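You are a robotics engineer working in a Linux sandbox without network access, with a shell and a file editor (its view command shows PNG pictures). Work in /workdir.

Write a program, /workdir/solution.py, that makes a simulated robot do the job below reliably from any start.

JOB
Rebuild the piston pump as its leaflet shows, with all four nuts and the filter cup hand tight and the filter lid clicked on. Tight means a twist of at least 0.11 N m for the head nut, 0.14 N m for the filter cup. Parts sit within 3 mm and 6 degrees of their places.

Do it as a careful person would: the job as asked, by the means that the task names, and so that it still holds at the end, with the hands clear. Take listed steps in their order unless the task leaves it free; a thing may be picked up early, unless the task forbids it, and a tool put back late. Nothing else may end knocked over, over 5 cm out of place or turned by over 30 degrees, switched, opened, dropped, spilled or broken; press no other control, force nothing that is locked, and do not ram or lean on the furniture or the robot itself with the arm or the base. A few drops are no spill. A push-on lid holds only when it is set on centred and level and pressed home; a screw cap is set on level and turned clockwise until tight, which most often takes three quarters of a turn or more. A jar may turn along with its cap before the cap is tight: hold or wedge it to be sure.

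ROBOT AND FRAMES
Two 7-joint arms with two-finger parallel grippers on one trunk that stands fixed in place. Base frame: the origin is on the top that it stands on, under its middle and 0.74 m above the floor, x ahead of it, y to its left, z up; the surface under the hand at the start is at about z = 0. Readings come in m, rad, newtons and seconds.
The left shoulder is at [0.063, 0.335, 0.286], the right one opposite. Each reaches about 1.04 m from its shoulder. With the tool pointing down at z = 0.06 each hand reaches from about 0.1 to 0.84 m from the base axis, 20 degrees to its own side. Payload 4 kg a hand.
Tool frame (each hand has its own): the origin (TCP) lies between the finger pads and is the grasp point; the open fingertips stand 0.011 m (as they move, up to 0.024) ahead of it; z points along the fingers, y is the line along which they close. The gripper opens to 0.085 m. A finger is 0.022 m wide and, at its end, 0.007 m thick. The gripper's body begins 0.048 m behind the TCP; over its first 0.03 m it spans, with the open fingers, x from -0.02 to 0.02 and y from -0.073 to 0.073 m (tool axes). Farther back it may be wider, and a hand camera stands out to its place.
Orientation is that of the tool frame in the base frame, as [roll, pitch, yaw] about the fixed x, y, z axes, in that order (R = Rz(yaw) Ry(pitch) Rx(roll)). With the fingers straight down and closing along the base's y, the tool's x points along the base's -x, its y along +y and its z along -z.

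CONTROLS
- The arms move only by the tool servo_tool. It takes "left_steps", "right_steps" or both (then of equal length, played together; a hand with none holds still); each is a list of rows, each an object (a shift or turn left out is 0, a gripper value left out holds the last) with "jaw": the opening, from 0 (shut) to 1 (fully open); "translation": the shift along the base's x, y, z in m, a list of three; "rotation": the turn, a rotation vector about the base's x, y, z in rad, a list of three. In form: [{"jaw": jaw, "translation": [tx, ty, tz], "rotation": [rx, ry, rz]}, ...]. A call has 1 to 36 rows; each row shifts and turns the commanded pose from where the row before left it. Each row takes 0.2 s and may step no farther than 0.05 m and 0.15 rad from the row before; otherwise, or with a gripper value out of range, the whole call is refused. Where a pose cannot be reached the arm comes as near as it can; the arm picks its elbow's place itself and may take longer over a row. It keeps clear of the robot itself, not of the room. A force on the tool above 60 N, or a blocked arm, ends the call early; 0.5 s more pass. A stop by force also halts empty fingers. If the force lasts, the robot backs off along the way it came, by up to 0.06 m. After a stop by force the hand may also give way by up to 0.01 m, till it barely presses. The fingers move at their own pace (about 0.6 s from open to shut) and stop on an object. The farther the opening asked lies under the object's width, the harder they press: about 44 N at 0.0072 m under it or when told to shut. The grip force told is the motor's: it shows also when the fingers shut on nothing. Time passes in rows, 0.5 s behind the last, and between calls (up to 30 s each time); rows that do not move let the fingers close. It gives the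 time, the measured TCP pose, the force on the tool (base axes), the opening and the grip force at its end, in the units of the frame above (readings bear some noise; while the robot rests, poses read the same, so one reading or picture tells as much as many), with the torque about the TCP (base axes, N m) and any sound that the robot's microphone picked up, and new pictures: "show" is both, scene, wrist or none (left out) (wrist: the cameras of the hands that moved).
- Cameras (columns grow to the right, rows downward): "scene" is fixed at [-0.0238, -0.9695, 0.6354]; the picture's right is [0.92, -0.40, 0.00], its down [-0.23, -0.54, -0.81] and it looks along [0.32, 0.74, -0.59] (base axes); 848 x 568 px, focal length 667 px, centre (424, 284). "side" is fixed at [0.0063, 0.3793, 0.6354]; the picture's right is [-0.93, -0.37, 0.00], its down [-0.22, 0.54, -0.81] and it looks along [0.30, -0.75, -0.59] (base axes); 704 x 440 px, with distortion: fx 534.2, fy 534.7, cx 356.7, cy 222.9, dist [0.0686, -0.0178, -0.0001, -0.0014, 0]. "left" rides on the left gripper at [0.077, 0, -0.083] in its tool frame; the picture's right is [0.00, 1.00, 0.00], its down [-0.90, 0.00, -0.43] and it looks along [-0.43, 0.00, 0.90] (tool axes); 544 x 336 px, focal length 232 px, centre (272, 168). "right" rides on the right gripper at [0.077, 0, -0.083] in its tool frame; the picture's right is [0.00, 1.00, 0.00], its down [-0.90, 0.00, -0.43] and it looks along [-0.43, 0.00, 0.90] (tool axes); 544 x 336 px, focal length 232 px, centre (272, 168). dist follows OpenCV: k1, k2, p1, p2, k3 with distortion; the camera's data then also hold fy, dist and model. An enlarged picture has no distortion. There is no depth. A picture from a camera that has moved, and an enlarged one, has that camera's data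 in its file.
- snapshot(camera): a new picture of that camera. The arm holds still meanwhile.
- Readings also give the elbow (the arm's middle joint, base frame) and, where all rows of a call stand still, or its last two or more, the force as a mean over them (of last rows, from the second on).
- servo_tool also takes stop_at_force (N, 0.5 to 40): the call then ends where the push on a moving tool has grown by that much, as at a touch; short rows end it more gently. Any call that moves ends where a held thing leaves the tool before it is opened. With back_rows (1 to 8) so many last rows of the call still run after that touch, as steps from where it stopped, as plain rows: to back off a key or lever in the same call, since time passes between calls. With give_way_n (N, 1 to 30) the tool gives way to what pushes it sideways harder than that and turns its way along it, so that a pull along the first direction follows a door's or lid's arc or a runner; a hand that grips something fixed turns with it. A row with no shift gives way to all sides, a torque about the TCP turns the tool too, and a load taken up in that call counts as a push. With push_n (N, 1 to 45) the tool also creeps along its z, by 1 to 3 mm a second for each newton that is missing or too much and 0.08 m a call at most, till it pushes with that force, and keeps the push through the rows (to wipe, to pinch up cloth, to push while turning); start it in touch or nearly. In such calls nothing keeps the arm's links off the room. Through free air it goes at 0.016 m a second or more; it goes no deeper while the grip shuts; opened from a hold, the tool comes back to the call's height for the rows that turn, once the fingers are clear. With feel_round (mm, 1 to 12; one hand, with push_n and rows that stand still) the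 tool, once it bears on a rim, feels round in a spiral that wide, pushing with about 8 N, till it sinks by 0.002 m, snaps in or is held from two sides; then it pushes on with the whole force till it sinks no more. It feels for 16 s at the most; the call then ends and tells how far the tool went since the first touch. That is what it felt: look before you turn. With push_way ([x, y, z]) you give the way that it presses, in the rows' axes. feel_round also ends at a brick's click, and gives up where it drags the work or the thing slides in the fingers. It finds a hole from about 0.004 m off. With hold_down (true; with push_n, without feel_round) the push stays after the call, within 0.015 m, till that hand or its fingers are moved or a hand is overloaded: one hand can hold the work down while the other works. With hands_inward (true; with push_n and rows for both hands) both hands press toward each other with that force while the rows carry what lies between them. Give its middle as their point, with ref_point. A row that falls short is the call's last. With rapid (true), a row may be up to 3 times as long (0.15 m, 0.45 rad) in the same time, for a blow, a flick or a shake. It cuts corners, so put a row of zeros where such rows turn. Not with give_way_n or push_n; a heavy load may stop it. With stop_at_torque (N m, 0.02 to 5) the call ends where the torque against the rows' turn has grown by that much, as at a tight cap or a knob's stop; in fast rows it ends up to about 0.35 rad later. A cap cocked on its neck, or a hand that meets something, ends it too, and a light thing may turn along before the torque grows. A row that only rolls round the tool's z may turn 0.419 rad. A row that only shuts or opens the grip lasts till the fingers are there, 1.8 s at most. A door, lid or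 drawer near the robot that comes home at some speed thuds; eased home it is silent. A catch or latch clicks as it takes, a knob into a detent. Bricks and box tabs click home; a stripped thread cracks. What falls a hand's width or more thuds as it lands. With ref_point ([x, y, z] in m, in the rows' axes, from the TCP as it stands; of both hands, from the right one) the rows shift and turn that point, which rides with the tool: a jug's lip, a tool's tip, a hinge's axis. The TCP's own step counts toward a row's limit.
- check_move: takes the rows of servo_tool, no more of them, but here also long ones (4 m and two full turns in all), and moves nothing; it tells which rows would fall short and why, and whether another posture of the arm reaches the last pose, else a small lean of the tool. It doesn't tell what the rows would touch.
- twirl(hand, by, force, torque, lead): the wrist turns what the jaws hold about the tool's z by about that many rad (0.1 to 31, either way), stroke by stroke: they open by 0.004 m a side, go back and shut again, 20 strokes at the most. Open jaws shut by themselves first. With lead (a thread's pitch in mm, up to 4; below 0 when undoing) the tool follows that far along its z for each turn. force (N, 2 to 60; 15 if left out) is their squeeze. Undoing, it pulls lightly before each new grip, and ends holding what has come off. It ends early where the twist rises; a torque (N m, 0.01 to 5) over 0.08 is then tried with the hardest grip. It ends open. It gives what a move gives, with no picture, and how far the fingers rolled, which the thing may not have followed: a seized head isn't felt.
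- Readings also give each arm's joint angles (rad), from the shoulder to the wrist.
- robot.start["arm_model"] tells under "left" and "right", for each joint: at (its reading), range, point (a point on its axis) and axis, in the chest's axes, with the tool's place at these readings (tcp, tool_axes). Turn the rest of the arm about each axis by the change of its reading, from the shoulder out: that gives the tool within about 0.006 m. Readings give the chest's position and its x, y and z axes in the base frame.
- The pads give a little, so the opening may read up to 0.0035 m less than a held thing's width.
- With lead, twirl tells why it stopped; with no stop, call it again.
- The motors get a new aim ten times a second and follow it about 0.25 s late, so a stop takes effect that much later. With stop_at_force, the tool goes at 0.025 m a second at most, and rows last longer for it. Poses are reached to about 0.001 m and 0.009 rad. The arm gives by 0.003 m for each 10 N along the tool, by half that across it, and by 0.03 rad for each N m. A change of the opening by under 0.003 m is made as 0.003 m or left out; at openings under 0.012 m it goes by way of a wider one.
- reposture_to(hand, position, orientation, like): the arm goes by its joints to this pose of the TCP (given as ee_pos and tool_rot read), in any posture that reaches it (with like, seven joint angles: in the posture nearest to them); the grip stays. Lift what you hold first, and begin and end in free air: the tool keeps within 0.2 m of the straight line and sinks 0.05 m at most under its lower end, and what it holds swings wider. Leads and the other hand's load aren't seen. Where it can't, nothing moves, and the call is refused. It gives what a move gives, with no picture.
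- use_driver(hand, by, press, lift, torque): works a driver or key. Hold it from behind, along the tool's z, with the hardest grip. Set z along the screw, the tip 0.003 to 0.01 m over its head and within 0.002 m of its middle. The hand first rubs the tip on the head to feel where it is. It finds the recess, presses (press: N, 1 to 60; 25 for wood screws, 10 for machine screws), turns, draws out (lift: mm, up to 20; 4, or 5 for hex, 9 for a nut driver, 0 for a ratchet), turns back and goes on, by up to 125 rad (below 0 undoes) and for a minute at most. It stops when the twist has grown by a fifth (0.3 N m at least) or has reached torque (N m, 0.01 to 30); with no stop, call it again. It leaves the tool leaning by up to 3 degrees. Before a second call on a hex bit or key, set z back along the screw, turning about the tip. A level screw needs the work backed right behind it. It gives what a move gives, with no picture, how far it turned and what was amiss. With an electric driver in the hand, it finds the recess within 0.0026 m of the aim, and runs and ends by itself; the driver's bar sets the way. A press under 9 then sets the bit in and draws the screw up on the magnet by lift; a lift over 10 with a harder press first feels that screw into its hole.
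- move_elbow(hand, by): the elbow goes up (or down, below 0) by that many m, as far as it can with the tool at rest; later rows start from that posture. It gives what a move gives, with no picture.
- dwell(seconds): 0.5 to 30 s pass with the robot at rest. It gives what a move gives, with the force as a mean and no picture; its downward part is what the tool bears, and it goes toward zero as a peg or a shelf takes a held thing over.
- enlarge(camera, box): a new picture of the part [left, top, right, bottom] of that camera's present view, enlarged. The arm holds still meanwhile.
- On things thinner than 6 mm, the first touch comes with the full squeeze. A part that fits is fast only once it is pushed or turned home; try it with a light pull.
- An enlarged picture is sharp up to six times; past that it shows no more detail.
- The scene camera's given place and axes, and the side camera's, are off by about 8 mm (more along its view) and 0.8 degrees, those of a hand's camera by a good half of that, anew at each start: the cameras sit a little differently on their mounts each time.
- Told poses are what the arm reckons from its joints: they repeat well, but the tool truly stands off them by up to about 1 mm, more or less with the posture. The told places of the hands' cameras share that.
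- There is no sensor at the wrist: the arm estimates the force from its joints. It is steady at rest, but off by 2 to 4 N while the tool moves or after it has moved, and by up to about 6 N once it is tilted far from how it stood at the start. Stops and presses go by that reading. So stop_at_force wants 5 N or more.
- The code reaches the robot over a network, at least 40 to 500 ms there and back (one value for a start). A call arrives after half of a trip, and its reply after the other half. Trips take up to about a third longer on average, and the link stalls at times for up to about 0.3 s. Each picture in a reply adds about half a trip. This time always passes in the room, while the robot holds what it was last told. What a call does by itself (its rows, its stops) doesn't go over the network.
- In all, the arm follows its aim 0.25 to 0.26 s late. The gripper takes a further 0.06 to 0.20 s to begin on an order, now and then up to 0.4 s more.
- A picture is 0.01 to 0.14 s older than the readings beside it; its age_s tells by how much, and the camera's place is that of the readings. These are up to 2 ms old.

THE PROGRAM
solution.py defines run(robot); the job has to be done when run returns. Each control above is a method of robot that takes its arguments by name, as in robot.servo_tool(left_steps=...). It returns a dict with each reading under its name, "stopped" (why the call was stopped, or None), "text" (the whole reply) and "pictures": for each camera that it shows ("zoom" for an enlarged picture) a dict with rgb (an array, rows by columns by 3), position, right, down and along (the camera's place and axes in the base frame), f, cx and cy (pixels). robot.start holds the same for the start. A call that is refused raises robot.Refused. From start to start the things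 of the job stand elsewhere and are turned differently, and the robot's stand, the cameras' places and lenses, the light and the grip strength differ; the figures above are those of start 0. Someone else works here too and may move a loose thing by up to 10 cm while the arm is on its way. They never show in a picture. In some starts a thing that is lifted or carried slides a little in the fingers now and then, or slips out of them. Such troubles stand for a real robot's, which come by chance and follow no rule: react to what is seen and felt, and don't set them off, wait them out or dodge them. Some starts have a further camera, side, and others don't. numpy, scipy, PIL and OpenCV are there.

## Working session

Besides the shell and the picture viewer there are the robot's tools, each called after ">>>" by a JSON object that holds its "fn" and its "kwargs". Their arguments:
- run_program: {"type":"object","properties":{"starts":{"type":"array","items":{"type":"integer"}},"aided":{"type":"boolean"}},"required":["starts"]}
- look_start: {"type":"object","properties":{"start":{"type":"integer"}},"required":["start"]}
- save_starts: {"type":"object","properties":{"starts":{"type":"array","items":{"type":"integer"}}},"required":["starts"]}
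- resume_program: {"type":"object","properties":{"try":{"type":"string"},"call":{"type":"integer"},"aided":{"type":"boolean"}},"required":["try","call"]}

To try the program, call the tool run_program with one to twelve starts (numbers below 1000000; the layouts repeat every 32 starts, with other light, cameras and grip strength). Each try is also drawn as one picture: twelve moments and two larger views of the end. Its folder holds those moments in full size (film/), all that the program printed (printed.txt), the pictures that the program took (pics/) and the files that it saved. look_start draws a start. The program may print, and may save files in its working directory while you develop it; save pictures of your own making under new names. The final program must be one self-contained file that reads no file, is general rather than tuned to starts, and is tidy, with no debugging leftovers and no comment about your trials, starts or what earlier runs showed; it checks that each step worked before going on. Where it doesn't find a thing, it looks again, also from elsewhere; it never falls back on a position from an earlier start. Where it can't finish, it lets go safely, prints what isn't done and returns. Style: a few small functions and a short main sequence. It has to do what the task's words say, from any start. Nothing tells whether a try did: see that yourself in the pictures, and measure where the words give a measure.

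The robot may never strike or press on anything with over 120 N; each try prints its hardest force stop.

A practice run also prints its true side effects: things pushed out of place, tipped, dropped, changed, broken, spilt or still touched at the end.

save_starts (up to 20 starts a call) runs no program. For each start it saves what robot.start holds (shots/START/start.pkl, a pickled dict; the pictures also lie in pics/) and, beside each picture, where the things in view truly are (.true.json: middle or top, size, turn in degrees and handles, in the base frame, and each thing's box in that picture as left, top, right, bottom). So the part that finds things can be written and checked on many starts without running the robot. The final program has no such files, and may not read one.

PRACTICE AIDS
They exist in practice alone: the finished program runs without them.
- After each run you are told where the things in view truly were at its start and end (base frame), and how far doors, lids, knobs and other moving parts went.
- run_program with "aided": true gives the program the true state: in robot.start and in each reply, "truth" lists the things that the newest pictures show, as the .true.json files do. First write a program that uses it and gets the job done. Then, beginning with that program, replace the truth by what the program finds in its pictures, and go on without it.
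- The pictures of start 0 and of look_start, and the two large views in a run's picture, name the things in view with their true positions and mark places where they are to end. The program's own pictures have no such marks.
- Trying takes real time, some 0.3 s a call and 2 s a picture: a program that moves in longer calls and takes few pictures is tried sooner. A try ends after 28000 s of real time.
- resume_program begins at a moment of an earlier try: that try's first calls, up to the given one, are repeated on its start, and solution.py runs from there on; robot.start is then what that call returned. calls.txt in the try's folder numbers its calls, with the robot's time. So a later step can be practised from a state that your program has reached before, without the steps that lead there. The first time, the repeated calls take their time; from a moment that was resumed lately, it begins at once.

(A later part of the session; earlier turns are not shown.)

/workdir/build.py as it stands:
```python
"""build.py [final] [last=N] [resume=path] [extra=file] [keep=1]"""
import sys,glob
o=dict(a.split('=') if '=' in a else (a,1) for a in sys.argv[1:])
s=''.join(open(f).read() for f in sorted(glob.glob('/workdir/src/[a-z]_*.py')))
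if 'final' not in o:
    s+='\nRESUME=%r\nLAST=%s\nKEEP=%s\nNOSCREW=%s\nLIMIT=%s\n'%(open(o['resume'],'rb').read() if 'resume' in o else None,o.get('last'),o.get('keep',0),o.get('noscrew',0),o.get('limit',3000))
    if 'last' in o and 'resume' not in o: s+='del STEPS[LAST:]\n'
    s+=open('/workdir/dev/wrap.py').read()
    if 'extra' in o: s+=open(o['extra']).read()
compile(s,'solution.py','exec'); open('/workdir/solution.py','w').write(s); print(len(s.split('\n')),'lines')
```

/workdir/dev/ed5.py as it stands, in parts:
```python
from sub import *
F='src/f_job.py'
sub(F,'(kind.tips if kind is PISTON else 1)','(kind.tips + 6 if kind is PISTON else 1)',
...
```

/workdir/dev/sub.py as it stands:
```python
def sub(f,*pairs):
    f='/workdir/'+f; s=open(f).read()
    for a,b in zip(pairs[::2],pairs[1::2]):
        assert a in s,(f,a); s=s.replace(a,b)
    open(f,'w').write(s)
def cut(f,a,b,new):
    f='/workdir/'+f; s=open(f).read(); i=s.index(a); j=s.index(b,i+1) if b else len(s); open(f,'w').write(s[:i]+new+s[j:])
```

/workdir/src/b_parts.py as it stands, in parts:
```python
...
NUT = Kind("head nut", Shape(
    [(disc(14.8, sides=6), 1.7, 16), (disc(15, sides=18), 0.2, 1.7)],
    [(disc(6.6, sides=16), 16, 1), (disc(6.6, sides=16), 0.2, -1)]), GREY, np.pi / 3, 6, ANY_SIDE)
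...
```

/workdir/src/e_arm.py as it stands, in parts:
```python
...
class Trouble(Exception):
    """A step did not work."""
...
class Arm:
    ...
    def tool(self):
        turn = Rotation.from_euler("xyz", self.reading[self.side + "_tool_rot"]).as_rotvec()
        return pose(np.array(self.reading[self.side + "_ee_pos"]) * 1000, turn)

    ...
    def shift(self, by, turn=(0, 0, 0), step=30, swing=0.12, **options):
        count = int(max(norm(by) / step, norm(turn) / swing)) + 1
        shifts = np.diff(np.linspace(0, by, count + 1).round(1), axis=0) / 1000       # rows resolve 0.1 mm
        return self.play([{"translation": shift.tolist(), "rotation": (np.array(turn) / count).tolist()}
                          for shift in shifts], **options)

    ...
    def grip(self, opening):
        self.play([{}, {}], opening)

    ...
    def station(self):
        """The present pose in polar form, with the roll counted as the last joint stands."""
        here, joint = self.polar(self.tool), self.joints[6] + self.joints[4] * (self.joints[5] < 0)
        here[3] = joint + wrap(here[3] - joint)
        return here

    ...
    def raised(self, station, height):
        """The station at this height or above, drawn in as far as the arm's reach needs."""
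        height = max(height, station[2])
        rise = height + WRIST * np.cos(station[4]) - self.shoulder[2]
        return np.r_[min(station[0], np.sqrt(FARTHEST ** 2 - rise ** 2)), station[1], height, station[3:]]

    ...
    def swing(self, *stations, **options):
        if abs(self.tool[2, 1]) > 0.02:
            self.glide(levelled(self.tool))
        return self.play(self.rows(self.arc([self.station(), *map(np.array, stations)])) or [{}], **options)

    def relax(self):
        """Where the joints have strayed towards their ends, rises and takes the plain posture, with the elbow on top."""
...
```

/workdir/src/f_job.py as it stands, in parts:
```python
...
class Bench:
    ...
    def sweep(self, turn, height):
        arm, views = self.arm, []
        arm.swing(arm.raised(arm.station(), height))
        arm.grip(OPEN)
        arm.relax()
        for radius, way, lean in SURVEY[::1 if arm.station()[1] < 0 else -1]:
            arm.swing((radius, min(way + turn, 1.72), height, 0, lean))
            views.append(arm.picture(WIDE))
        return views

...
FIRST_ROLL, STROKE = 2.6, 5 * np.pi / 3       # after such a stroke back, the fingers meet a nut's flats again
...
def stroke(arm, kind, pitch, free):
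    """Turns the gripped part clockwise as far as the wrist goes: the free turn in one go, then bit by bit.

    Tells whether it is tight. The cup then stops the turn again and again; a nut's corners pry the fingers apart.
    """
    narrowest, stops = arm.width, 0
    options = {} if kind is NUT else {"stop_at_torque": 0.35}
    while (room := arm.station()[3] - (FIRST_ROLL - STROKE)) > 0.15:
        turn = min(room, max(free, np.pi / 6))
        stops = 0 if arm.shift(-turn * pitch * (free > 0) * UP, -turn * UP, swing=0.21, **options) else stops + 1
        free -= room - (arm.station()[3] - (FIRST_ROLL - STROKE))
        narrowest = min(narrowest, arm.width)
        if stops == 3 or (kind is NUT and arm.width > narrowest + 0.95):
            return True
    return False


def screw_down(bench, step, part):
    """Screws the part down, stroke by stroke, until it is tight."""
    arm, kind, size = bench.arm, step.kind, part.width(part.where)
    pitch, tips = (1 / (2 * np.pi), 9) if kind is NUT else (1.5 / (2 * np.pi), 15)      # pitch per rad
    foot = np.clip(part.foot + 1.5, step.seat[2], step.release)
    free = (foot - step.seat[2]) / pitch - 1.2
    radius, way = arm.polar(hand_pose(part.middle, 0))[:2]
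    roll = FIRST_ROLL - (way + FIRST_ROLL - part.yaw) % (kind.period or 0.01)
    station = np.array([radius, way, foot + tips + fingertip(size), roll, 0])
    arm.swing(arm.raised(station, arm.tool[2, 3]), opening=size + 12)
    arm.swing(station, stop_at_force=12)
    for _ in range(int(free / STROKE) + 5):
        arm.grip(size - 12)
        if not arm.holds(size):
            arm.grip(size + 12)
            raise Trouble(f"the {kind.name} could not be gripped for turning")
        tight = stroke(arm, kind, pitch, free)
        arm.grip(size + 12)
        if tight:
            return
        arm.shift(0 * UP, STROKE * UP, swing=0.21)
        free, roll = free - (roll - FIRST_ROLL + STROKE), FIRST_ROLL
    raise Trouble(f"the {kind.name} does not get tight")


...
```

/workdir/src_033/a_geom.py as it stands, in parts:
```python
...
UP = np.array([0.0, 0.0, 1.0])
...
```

```bash
cd /workdir; cat src/c_fit.py src/d_find.py; cat tr.sh lg.sh st.sh; cat dev/sub.py; cat dev/x_drop.py
```

```text
# ---------------------------------------------------------------- pictures and model fitting

def sample(image, pixels):
    pixels = np.atleast_3d(pixels.astype(np.float32)).reshape(len(pixels), -1, 2)
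    return cv2.remap(image, pixels, None, cv2.INTER_LINEAR, borderMode=cv2.BORDER_REPLICATE)


def contrast(change, level):
    """Relative change of colour. Hue counts most, since grain and shadows hardly alter it."""
    change = change / (level + 20)
    bright = change.mean(-1, keepdims=True)
    return np.sqrt(bright[..., 0] ** 2 + 4 * ((change - bright) ** 2).sum(-1))


class View:
    """A picture of the hand camera, with the camera's pose and the things that may hide others in it."""

    def __init__(self, picture, mount):
        self.rgb = picture["rgb"].astype(np.float32)
        self.focal, self.centre = picture["f"], np.array([picture["cx"], picture["cy"]]) - 0.5
        self.told = pose(np.array(picture["position"]) * 1000)
        self.told[:3, :3] = Rotation.from_matrix(np.c_[picture["right"], picture["down"], picture["along"]]).as_matrix()
        self.camera, self.screens, self.ridge_maps = self.told @ mount, [], {}

    def project(self, points):
        local = apply(inv(self.camera), points)
        return self.focal * local[..., :2] / np.maximum(local[..., 2:], 1) + self.centre

    def lift(self, pixel, height):
        """The point at this height that the pixel shows."""
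        ray = self.camera[:3, :3] @ np.r_[(np.array(pixel) - self.centre) / self.focal, 1]
        return self.camera[:3, 3] + ray * (height - self.camera[2, 3]) / ray[2]

    def scale(self, point):
        """Pixels per mm at a point."""
        return self.focal / max(apply(inv(self.camera), point)[2], 1)

    def shows(self, points, margin=3):
        pixels = self.project(points)
        inside = ((pixels > margin) & (pixels < np.array(self.rgb.shape[1::-1]) - margin)).all(-1)
        for screen in self.screens:
            own = inv(screen.where)
            inside[inside] = ~screen.kind.shape.hides(apply(own, points[inside]), apply(own, self.camera[:3, 3]))
        return inside

    def edges(self, shape, where):
        """The shape's visible edge points, their pixels and the edges' normals in the picture."""
        points, along = shape.visible_edges(apply(inv(where), self.camera[:3, 3]))
        points, along = apply(where, points), along @ where[:3, :3].T
        pixels = self.project(points)
        step = self.project(points + along) - pixels
        length = norm(step, axis=1)
        keep = self.shows(points) & (length > 0.25 * self.scale(where[:3, 3]))
        return points[keep], pixels[keep], step[keep, ::-1] * (1, -1) / length[keep, None]

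    def ridges(self, blur):
        """Edge strength (0 to 1) across each of eight directions."""
        if blur not in self.ridge_maps:
            soft = cv2.GaussianBlur(self.rgb, None, blur)
            dy, dx = np.gradient(soft * 2.5 * blur, axis=(0, 1))
            strong = np.array([contrast(dx * c + dy * s, soft) for c, s, _ in
                               (heading(k * np.pi / 8).astype(np.float32) for k in range(8))])
            strong = np.maximum(strong - 0.7 * np.roll(strong, 4, 0), 0)
            self.ridge_maps[blur] = strong / (strong + 0.2)
        return self.ridge_maps[blur]

    def match(self, pixels, normals, reach):
        """How far along each normal the picture's edge lies, and how clear it is (0 to 1)."""
        steps = np.arange(-int(reach) - 3, int(reach) + 4)
        line = pixels[:, None] + steps[:, None] * normals[:, None]
        aside = normals[:, None, ::-1] * (1, -1)
        colours = sum(sample(self.rgb, line + k * aside) for k in (-1, 0, 1)) / 3
        colours = ndimage.gaussian_filter1d(colours, 0.8, axis=1)
        strength = contrast(1.5 * (colours[:, 2:] - colours[:, :-2]), colours.mean(1, keepdims=True))
        left, mid, right = strength[:, :-2], strength[:, 1:-1], strength[:, 2:]
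        shift = steps[2:-2] + 0.5 * (right - left) / np.maximum(2 * mid - left - right, 1e-6)
        clear = np.where((mid >= left) & (mid > right), mid ** 2 / (mid ** 2 + 0.15 ** 2), 0)
        best = np.arange(len(pixels)), (clear / (1 + (shift / reach) ** 2)).argmax(1)
        return np.clip(shift[best], -reach - 2, reach + 2), clear[best]


def search(view, shape, guesses, reach):
    """Slides each guessed pose level by up to reach; gives the one whose edges lie best on the picture's."""
    best = 0, guesses[0]
    for where in guesses:
        middle = apply(where, shape.middle)
        span = reach * view.scale(middle)
        stride = 1 if span < 14 else 2 if span < 50 else 3
        _, pixels, normals = view.edges(shape, where)
        if len(pixels) < 12:
            continue
        thin = slice(None, None, 1 + len(pixels) // 160)
        ways = np.round(np.arctan2(normals[thin, 1], normals[thin, 0]) * 8 / np.pi).astype(int) % 8
        steps = np.arange(-int(span / stride) - 1, int(span / stride) + 2) * stride
        maps = view.ridges(0.3 + 0.7 * stride)
        columns, rows = (np.clip(np.round(pixels[thin, k]).astype(int)[:, None] + steps, 0, maps.shape[2 - k] - 1)
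                         for k in (0, 1))
        scores = maps[ways[:, None, None], rows[:, :, None], columns[:, None, :]].mean(0)
        row, column = np.unravel_index(scores.argmax(), scores.shape)
        if scores.max() > best[0]:
            pixel = view.project(middle) + (steps[column], steps[row])
            best = scores.max(), moved(where, view.lift(pixel, middle[2]) - middle)
    return best[1]


def edge_equations(view, shape, where, reach):
    """Weighted rows that tie a small shift and turn of the shape to the edges found, and how well these agree."""
    points, pixels, normals = view.edges(shape, where)
    if len(points) < 12:
        return np.zeros((0, 3)), np.zeros((0, 3)), np.zeros(0), 0.0
    shift, clear = view.match(pixels, normals, reach)
    local = apply(inv(view.camera), points)
    slope = np.c_[normals, -(normals * local[:, :2]).sum(1) / local[:, 2]] * view.focal / local[:, 2:]
    weight = np.sqrt(clear / (1 + (shift / (0.4 * reach)) ** 2))
    agreement = np.mean(clear * np.exp(-(shift / max(1.2, 0.25 * view.scale(where[:3, 3]))) ** 2))
    return points, slope @ view.camera[:3, :3].T * weight[:, None], shift * weight, agreement


FLAT, LEVEL, FREE = (1, 1, 0, 0, 0, 1), (1, 1, 1, 0, 0, 1), (1, 1, 1, 1, 1, 1)


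def refine(views, shape, where, freedom=LEVEL, reaches=(6, 4, 3, 2, 2), held=None):
    """Fits the pose (its free shifts and turns, in base axes) to the edges. Gives it and their agreement.

    A held thing is tied to the pose in which it was gripped: firmly sideways, and loosely where it can slide or turn.
    """
    for reach in reaches:
        middle, stiffness, off = apply(where, shape.middle), np.full(6, 0.5), np.zeros(6)
        if held is not None:
            off = np.r_[middle - apply(held, shape.middle), turn_between(held, where) * shape.radius]
            stiffness = 200 / (1 + (off * (0, 0, 1, 1, 1, 1) / 1.5) ** 2)
        points, slopes, shifts, agreements = zip(*(edge_equations(view, shape, where, reach) for view in views))
        points, slopes, shifts = np.vstack(points), np.vstack(slopes), np.concatenate(shifts)
        rows = np.c_[slopes, np.cross(points - middle, slopes) / shape.radius] * freedom
        step = np.linalg.solve(rows.T @ rows + np.diag(stiffness), rows.T @ shifts - stiffness * off)
        where = pose(middle + step[:3], step[3:] / shape.radius) @ pose(-middle) @ where
    return where, np.mean(agreements)


def fit_mount(views, shape, where, finger_view, finger_shape):
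    """Fits how the camera sits on the hand to the fingers and to a shape on the bench, whose pose is fitted too."""
    mount, stiffness = np.eye(4), np.repeat([0.5, 0.5, 0.5, 8], 3)
    for slide, reach in zip((25, 20, 12, 6, 0, 0, 0, 0, 0, 0), (5, 5, 5, 4, 5, 4, 3, 2, 2, 2)):
        rows, shifts = [], []
        sights = [(view, shape, where, FLAT) for view in views] + [(finger_view, finger_shape, finger_view.tool, 0)]
        for view, target, at, freedom in sights:
            view.camera = view.told @ mount
            near = search(view, target, [at], slide) if slide else at
            points, slopes, shift, _ = edge_equations(view, target, near, reach)
            seen, seen_slopes = apply(inv(view.camera), points), slopes @ view.camera[:3, :3]
            rows.append(np.c_[np.c_[slopes, np.cross(points - at[:3, 3], slopes) / 100] * freedom,
                              -seen_slopes, -np.cross(seen, seen_slopes) / 100])
            shifts.append(shift + slopes @ (near - at)[:3, 3])
        rows, shifts = np.vstack(rows), np.concatenate(shifts)
        off = np.r_[np.zeros(6), mount[:3, 3], 100 * turn_between(np.eye(4), mount)]
        step = np.linalg.solve(rows.T @ rows + np.diag(stiffness), rows.T @ shifts - stiffness * off)
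        where, mount = moved(where, step[:3], step[3:6] / 100), mount @ pose(step[6:9], step[9:] / 100)
    return mount, where


# ---------------------------------------------------------------- finding things

CELL, CORNER, CELLS = 2, np.array([-120, -860]), (420, 620)
LEVELS = (0, 11.5)      # a part stands on the bench or on one of the blocks


def paint_map(views, paint, height):
    """A plan of the bench that tells how much of this paint the views show at this height."""
    bench = np.median(np.log([view.rgb[::8, ::8] + 10 for view in views]), (0, 1, 2))
    plane = np.array([[CELL, 0, CORNER[0]], [0, CELL, CORNER[1]], [0, 0, height], [0, 0, 1]])
    total = 0
    for view in views:
        tint = np.log(cv2.GaussianBlur(view.rgb, None, 0.7) + 10) - bench
        likeness = np.clip((tint @ np.transpose(paint)).min(2), 0, 1)
        clear = np.ones(likeness.shape, np.float32)
        for corners in (apply(screen.where, solid) for screen in view.screens for solid in screen.kind.shape.corners):
            if apply(inv(view.camera), corners)[:, 2].min() > 5:
                cv2.fillConvexPoly(clear, cv2.convexHull(view.project(corners).astype(np.int32)), 0)
        lens = np.c_[view.focal * np.eye(3, 2), np.r_[view.centre, 1]]
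        total += cv2.warpPerspective(np.dstack([likeness * clear, clear]).astype(np.float32),
                                     lens @ inv(view.camera)[:3] @ plane, CELLS,
                                     flags=cv2.INTER_LINEAR | cv2.WARP_INVERSE_MAP)
    return total[..., 0] / np.maximum(total[..., 1], 1)


def spots(views, kind, count, yaws, tilt=UPRIGHT):
    """The places (x, y, yaw, strength) where a patch of the kind's paint has the outline of its main body."""
    outline, _, top = kind.shape.solids[0]
    half = int(norm(outline, axis=1).max() / CELL) + 8
    plan = paint_map(views, kind.paint, 0.7 * np.ptp(outline[:, 1]) if tilt == LYING else top)
    responses = []
    for yaw in yaws:
        corners = apply(pose(turn=yaw * UP), kind.shape.corners[0])[::2, :2] / CELL + half
        inside = cv2.fillConvexPoly(np.zeros((2 * half + 1,) * 2), (corners * 16).astype(np.int32), 1, shift=4)
        gap = ndimage.distance_transform_edt(1 - inside)
        ring = (gap > 1.5) & (gap < 6)
        responses.append(cv2.filter2D(plan, -1, inside / inside.sum() - ring / ring.sum(), borderType=0))
    best, turn = np.max(responses, 0), np.argmax(responses, 0)
    rows, columns = np.nonzero((best == ndimage.maximum_filter(best, half)) & (best > 0.12))
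    found = np.c_[np.c_[columns, rows] * CELL + CORNER, yaws[turn[rows, columns]], best[rows, columns]]
    return found[np.argsort(-found[:, 3])[:count]]


def best_views(views, thing):
    """The views that show most of the thing, the nearest first."""
    shares = np.array([view.shows(thing.corners).mean() for view in views])
    views = [view for view, share in zip(views, shares) if share >= max(0.9 * shares.max(), 0.4)]
    return sorted(views, key=lambda view: -view.scale(thing.middle))


def identify(views, kind, at, yaw, reach, tilts):
    """The thing of this kind near the place that agrees best with the views, on whichever level and side it lies."""
    found = [Thing(kind, kind.resting(np.r_[at[:2], 0], yaw, tilts[0]), 0.0)]
    views = best_views(views, found[0])
    for level, tilt in itertools.product(LEVELS if kind in PARTS else [0], tilts if views else []):
        where, fine = kind.resting(np.r_[at[:2], level], yaw, tilt), np.arange(-4, 5) * 1.5 / kind.shape.radius
        for turns in (np.arange(30) * np.pi / 15, fine) if tilt == LYING else [fine if kind.period else [0]]:
            middle = apply(where, kind.shape.middle)
            where = search(views[0], kind.shape, [pose(middle, turn * UP) @ pose(-middle) @ where for turn in turns], reach)
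        where, score = refine(views, kind.shape, where, FLAT)
        found.append(Thing(kind, where, score * (1 - 0.028 * tilt)))
    return max(found, key=lambda thing: thing.score)


def tumbled(views, near, reach):
    """Like identify, for a thing near this one that may lean or lie any way up."""
    def evidence(thing):
        edges = sum(len(view.edges(shape, thing.where)[0]) for view in views)
        return (thing.score - 0.3) * edges ** 0.5 * (1 - 0.03 * thing.tilt) * (-5 < thing.foot < 55)

    kind, shape, views, guesses = near.kind, near.kind.shape, best_views(views, near), [[near.where]]
    if not views:
        return Thing(kind, near.where, 0.0)
    for tilt in np.linspace(0, np.pi, 9):
        for spin in np.linspace(0, kind.period, max(round(2.5 * kind.period * np.sin(tilt)), 1), endpoint=False):
            guesses.append([kind.resting(near.middle * (1, 1, 0), yaw, tilt, spin) for yaw in np.arange(24) * np.pi / 12])
    found = [Thing(kind, *refine(views[:3], shape, search(view, shape, turned, reach), FREE, (14, 10, 7, 5)))
             for turned in guesses for view in views[:2]]
    found = [Thing(kind, *refine(views, shape, thing.where, FREE)) for thing in sorted(found, key=evidence)[-8:]]
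    return max(found, key=evidence)


def find(views, kinds):
    """The things of these kinds that the views may show, the likeliest first. Those listed rule out others in their places."""
    found, kept, sure = [], [], []
    for kind, tilt in [(kind, tilt) for kind in dict.fromkeys(kinds) for tilt in kind.tilts if tilt != UPSIDE_DOWN]:
        yaws = np.arange(0, kind.period, 0.1) if kind.period > 1.1 else np.zeros(1)
        for x, y, yaw, strength in spots(views, kind, 10 + 3 * kinds.count(kind), yaws, tilt):
            found.append(identify(views, kind, (x, y), yaw, 12, [tilt]))
            found[-1].score *= min(1, 0.5 + strength) * (0.87 if tilt else 1)
    for thing in sorted(found, key=lambda thing: -thing.score):
        alike = [other for other in kept if other.kind is thing.kind]
        if thing.score > 0.25 and not any(other.covers(thing) for other in sure + alike):
            kept.append(thing)
            sure += [thing] if len(alike) < kinds.count(thing.kind) else []
    return kept


def find_tumbled(views, kind, known):
    """Fits the kind, any way up, to the patches of its paint that the known things don't account for."""
    places = [Thing(kind, kind.resting((x, y, 0), yaw)) for x, y, yaw, _ in spots(views, kind, 20, np.arange(0, 3.1, 0.2))]
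    places = [place for place in places if not any(other.covers(place) for other in known)]
    found = [tumbled(views, place, 22) for place in places[:6]]
    return [replace(thing, score=0.85 * thing.score) for thing in found]


def find_leaflet(views, pump):
    """The leaflet stands on a wedge behind the pump and faces the robot; it is found by its lower edge."""
    found = spots(views, LEAFLET, 9, np.arange(-0.3, 0.31, 0.03))
    found = sorted(found[(found[:, 3] > 0.2) & (found[:, 0] > pump[0, 3])], key=lambda spot: norm(spot[:2] - pump[:2, 3]))
    return [Thing(LEAFLET, pose((x, y, 0), yaw * UP)) for x, y, yaw, _ in found[:1]]


#!/bin/bash
for d in runs/$1_*; do echo "== ${d#runs/}: $(grep -E "^STEP|PRINT|CRASH|Error|REFUSED|END" $d/log.txt | awk '/^STEP/{s=$2;next} /^END/{print;next} {print "["s"]",$0}' | sed 's/PRINT //; s/Trouble: //' | cut -c1-90 | uniq -c | sed -E 's/^ +1 //; s/^ +//' | tr '\n' ' ')"; done
#!/bin/bash
# lg.sh run_dir [from_pattern] : compact log
sed -E 's/ \|q .* el [0-9.]+ \|//; s/servo //' runs/$1/log.txt | cut -c1-${W:-190}
#!/bin/bash
# st.sh run step [lines]: log of one step without survey moves
./lg.sh $1 | awk -v s="STEP $2 " -v e="STEP $(($2+1)) " 'index($0,e)==1{exit} index($0,s)==1{p=1} /^SURVEY/{q=1;if(p)print} /^ mount/{q=0} p&&!q' | grep -v "^ found" | sed -E "s/stopped in row ([0-9]+) \(right hand\): the (force|torque).*/STOP\1 \2/; s/\{'stop_at_force': ([0-9]+)\}/sf\1/; s/\{'stop_at_torque': ([0-9.]+)\}/st\1/; s/  +/ /g" | head -${3:-70}
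def sub(f,*pairs):
    f='/workdir/'+f; s=open(f).read()
    for a,b in zip(pairs[::2],pairs[1::2]):
        assert a in s,(f,a); s=s.replace(a,b)
    open(f,'w').write(s)
def cut(f,a,b,new):
    f='/workdir/'+f; s=open(f).read(); i=s.index(a); j=s.index(b,i+1) if b else len(s); open(f,'w').write(s[:i]+new+s[j:])

def persevere(bench, step):
    arm = bench.arm; rng = np.random.default_rng(int(abs(arm.lens['f']) * 1000) + int(bench.pump.where[1, 3]) % 97)
    for n, kind in enumerate([PLATE, CYLINDER, HEAD, LID, PLATE, CUP, FILTER, PISTON]):
        try:
            if n == 4: bench.fell_at = None; bench.survey()
            thing = bench.best(kind)
            if not thing: log('none', kind.name); continue
            log('PICK', kind.name, 'tilt', thing.tilt)
            a = thing.middle; pick(bench, thing)
            away = (a - bench.pump.middle) * (1, 1, 0); at = bench.pump.where[:3, 3] + away / norm(away) * rng.uniform(70, max(min(norm(away), 170), 71)) + 175 * UP
            lean = rng.uniform(0.2, 1.1)
            bench.travel(choose(bench, [(rng.uniform(0, 20), 60, hand_pose(at, y, lean)) for y in np.arange(12) * np.pi / 6], least=10))
            bench.release(); arm.grip(OPEN); spot = arm.tool[:3, 3]; k = len(SHOTS)
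            bench.look_round(spot)
            pickle.dump(dict(shots=SHOTS[k:], mount=arm.mount, kind=kind.name, spot=spot, pump=bench.pump.where, things=[(t.kind.name, t.where, t.score) for t in bench.things]), open('drop%d.pkl' % n, 'wb'))
        except Trouble as e:
            log('PRINT', e)
            if bench.load: bench.release()
del STEPS[1:]
```

```bash
cd /workdir/dev; python - <<'E'
from sub import *
cut('src/f_job.py','    while (room := arm.station()','def screw_down','''    for _ in range(20):
        room = arm.station()[3] - (FIRST_ROLL - STROKE)
        if room < 0.15:
            return False
        turn = min(room, max(free, np.pi / 6))
        stops = 0 if arm.shift(-turn * pitch * (free > 0) * UP, -turn * UP, swing=0.21, **options) else stops + 1
        free -= room - (arm.station()[3] - (FIRST_ROLL - STROKE))
        narrowest = min(narrowest, arm.width)
        if stops == 3 or (kind is NUT and arm.width > narrowest + 0.95):
            return True
        if "out of reach" in arm.reading["text"]:
            break
    arm.grip(arm.width + 12)
    raise Trouble(f"the wrist could not turn the {kind.name}")


''')
sub('src/f_job.py','''    arm.swing(arm.raised(station, arm.tool[2, 3]), opening=size + 12)
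''','''    arm.relax()
    arm.swing(arm.raised(station, arm.tool[2, 3]), opening=size + 12)
''')
E
cd ..; grep -h "out of reach" runs/033*/log.txt | sed -E 's/.*\| //' | sed -E 's/[0-9.]+/N/g' | sort | uniq -c | sort -rn | head; python build.py limit=2700
```

```text
   5722 right hand out of reach, approached as far as the arm can: row N (row N: joint N, N, N at its end (N is at the shoulder); short by N m and N rad)
     81 right hand out of reach, approached as far as the arm can: row N (row N: joint N, N at its end (N is at the shoulder); short by N m and N rad)
      2 right hand out of reach, approached as far as the arm can: row N (row N: joint N at its end (N is at the shoulder); short by N m and N rad)
      1 right hand out of reach, approached as far as the arm can: row N (row N: joint N, N at its end (N is at the shoulder); short by N m and N rad) stopped in row N (right hand): the held thing left the tool; the commanded pose is now the measured one
1408 lines
```

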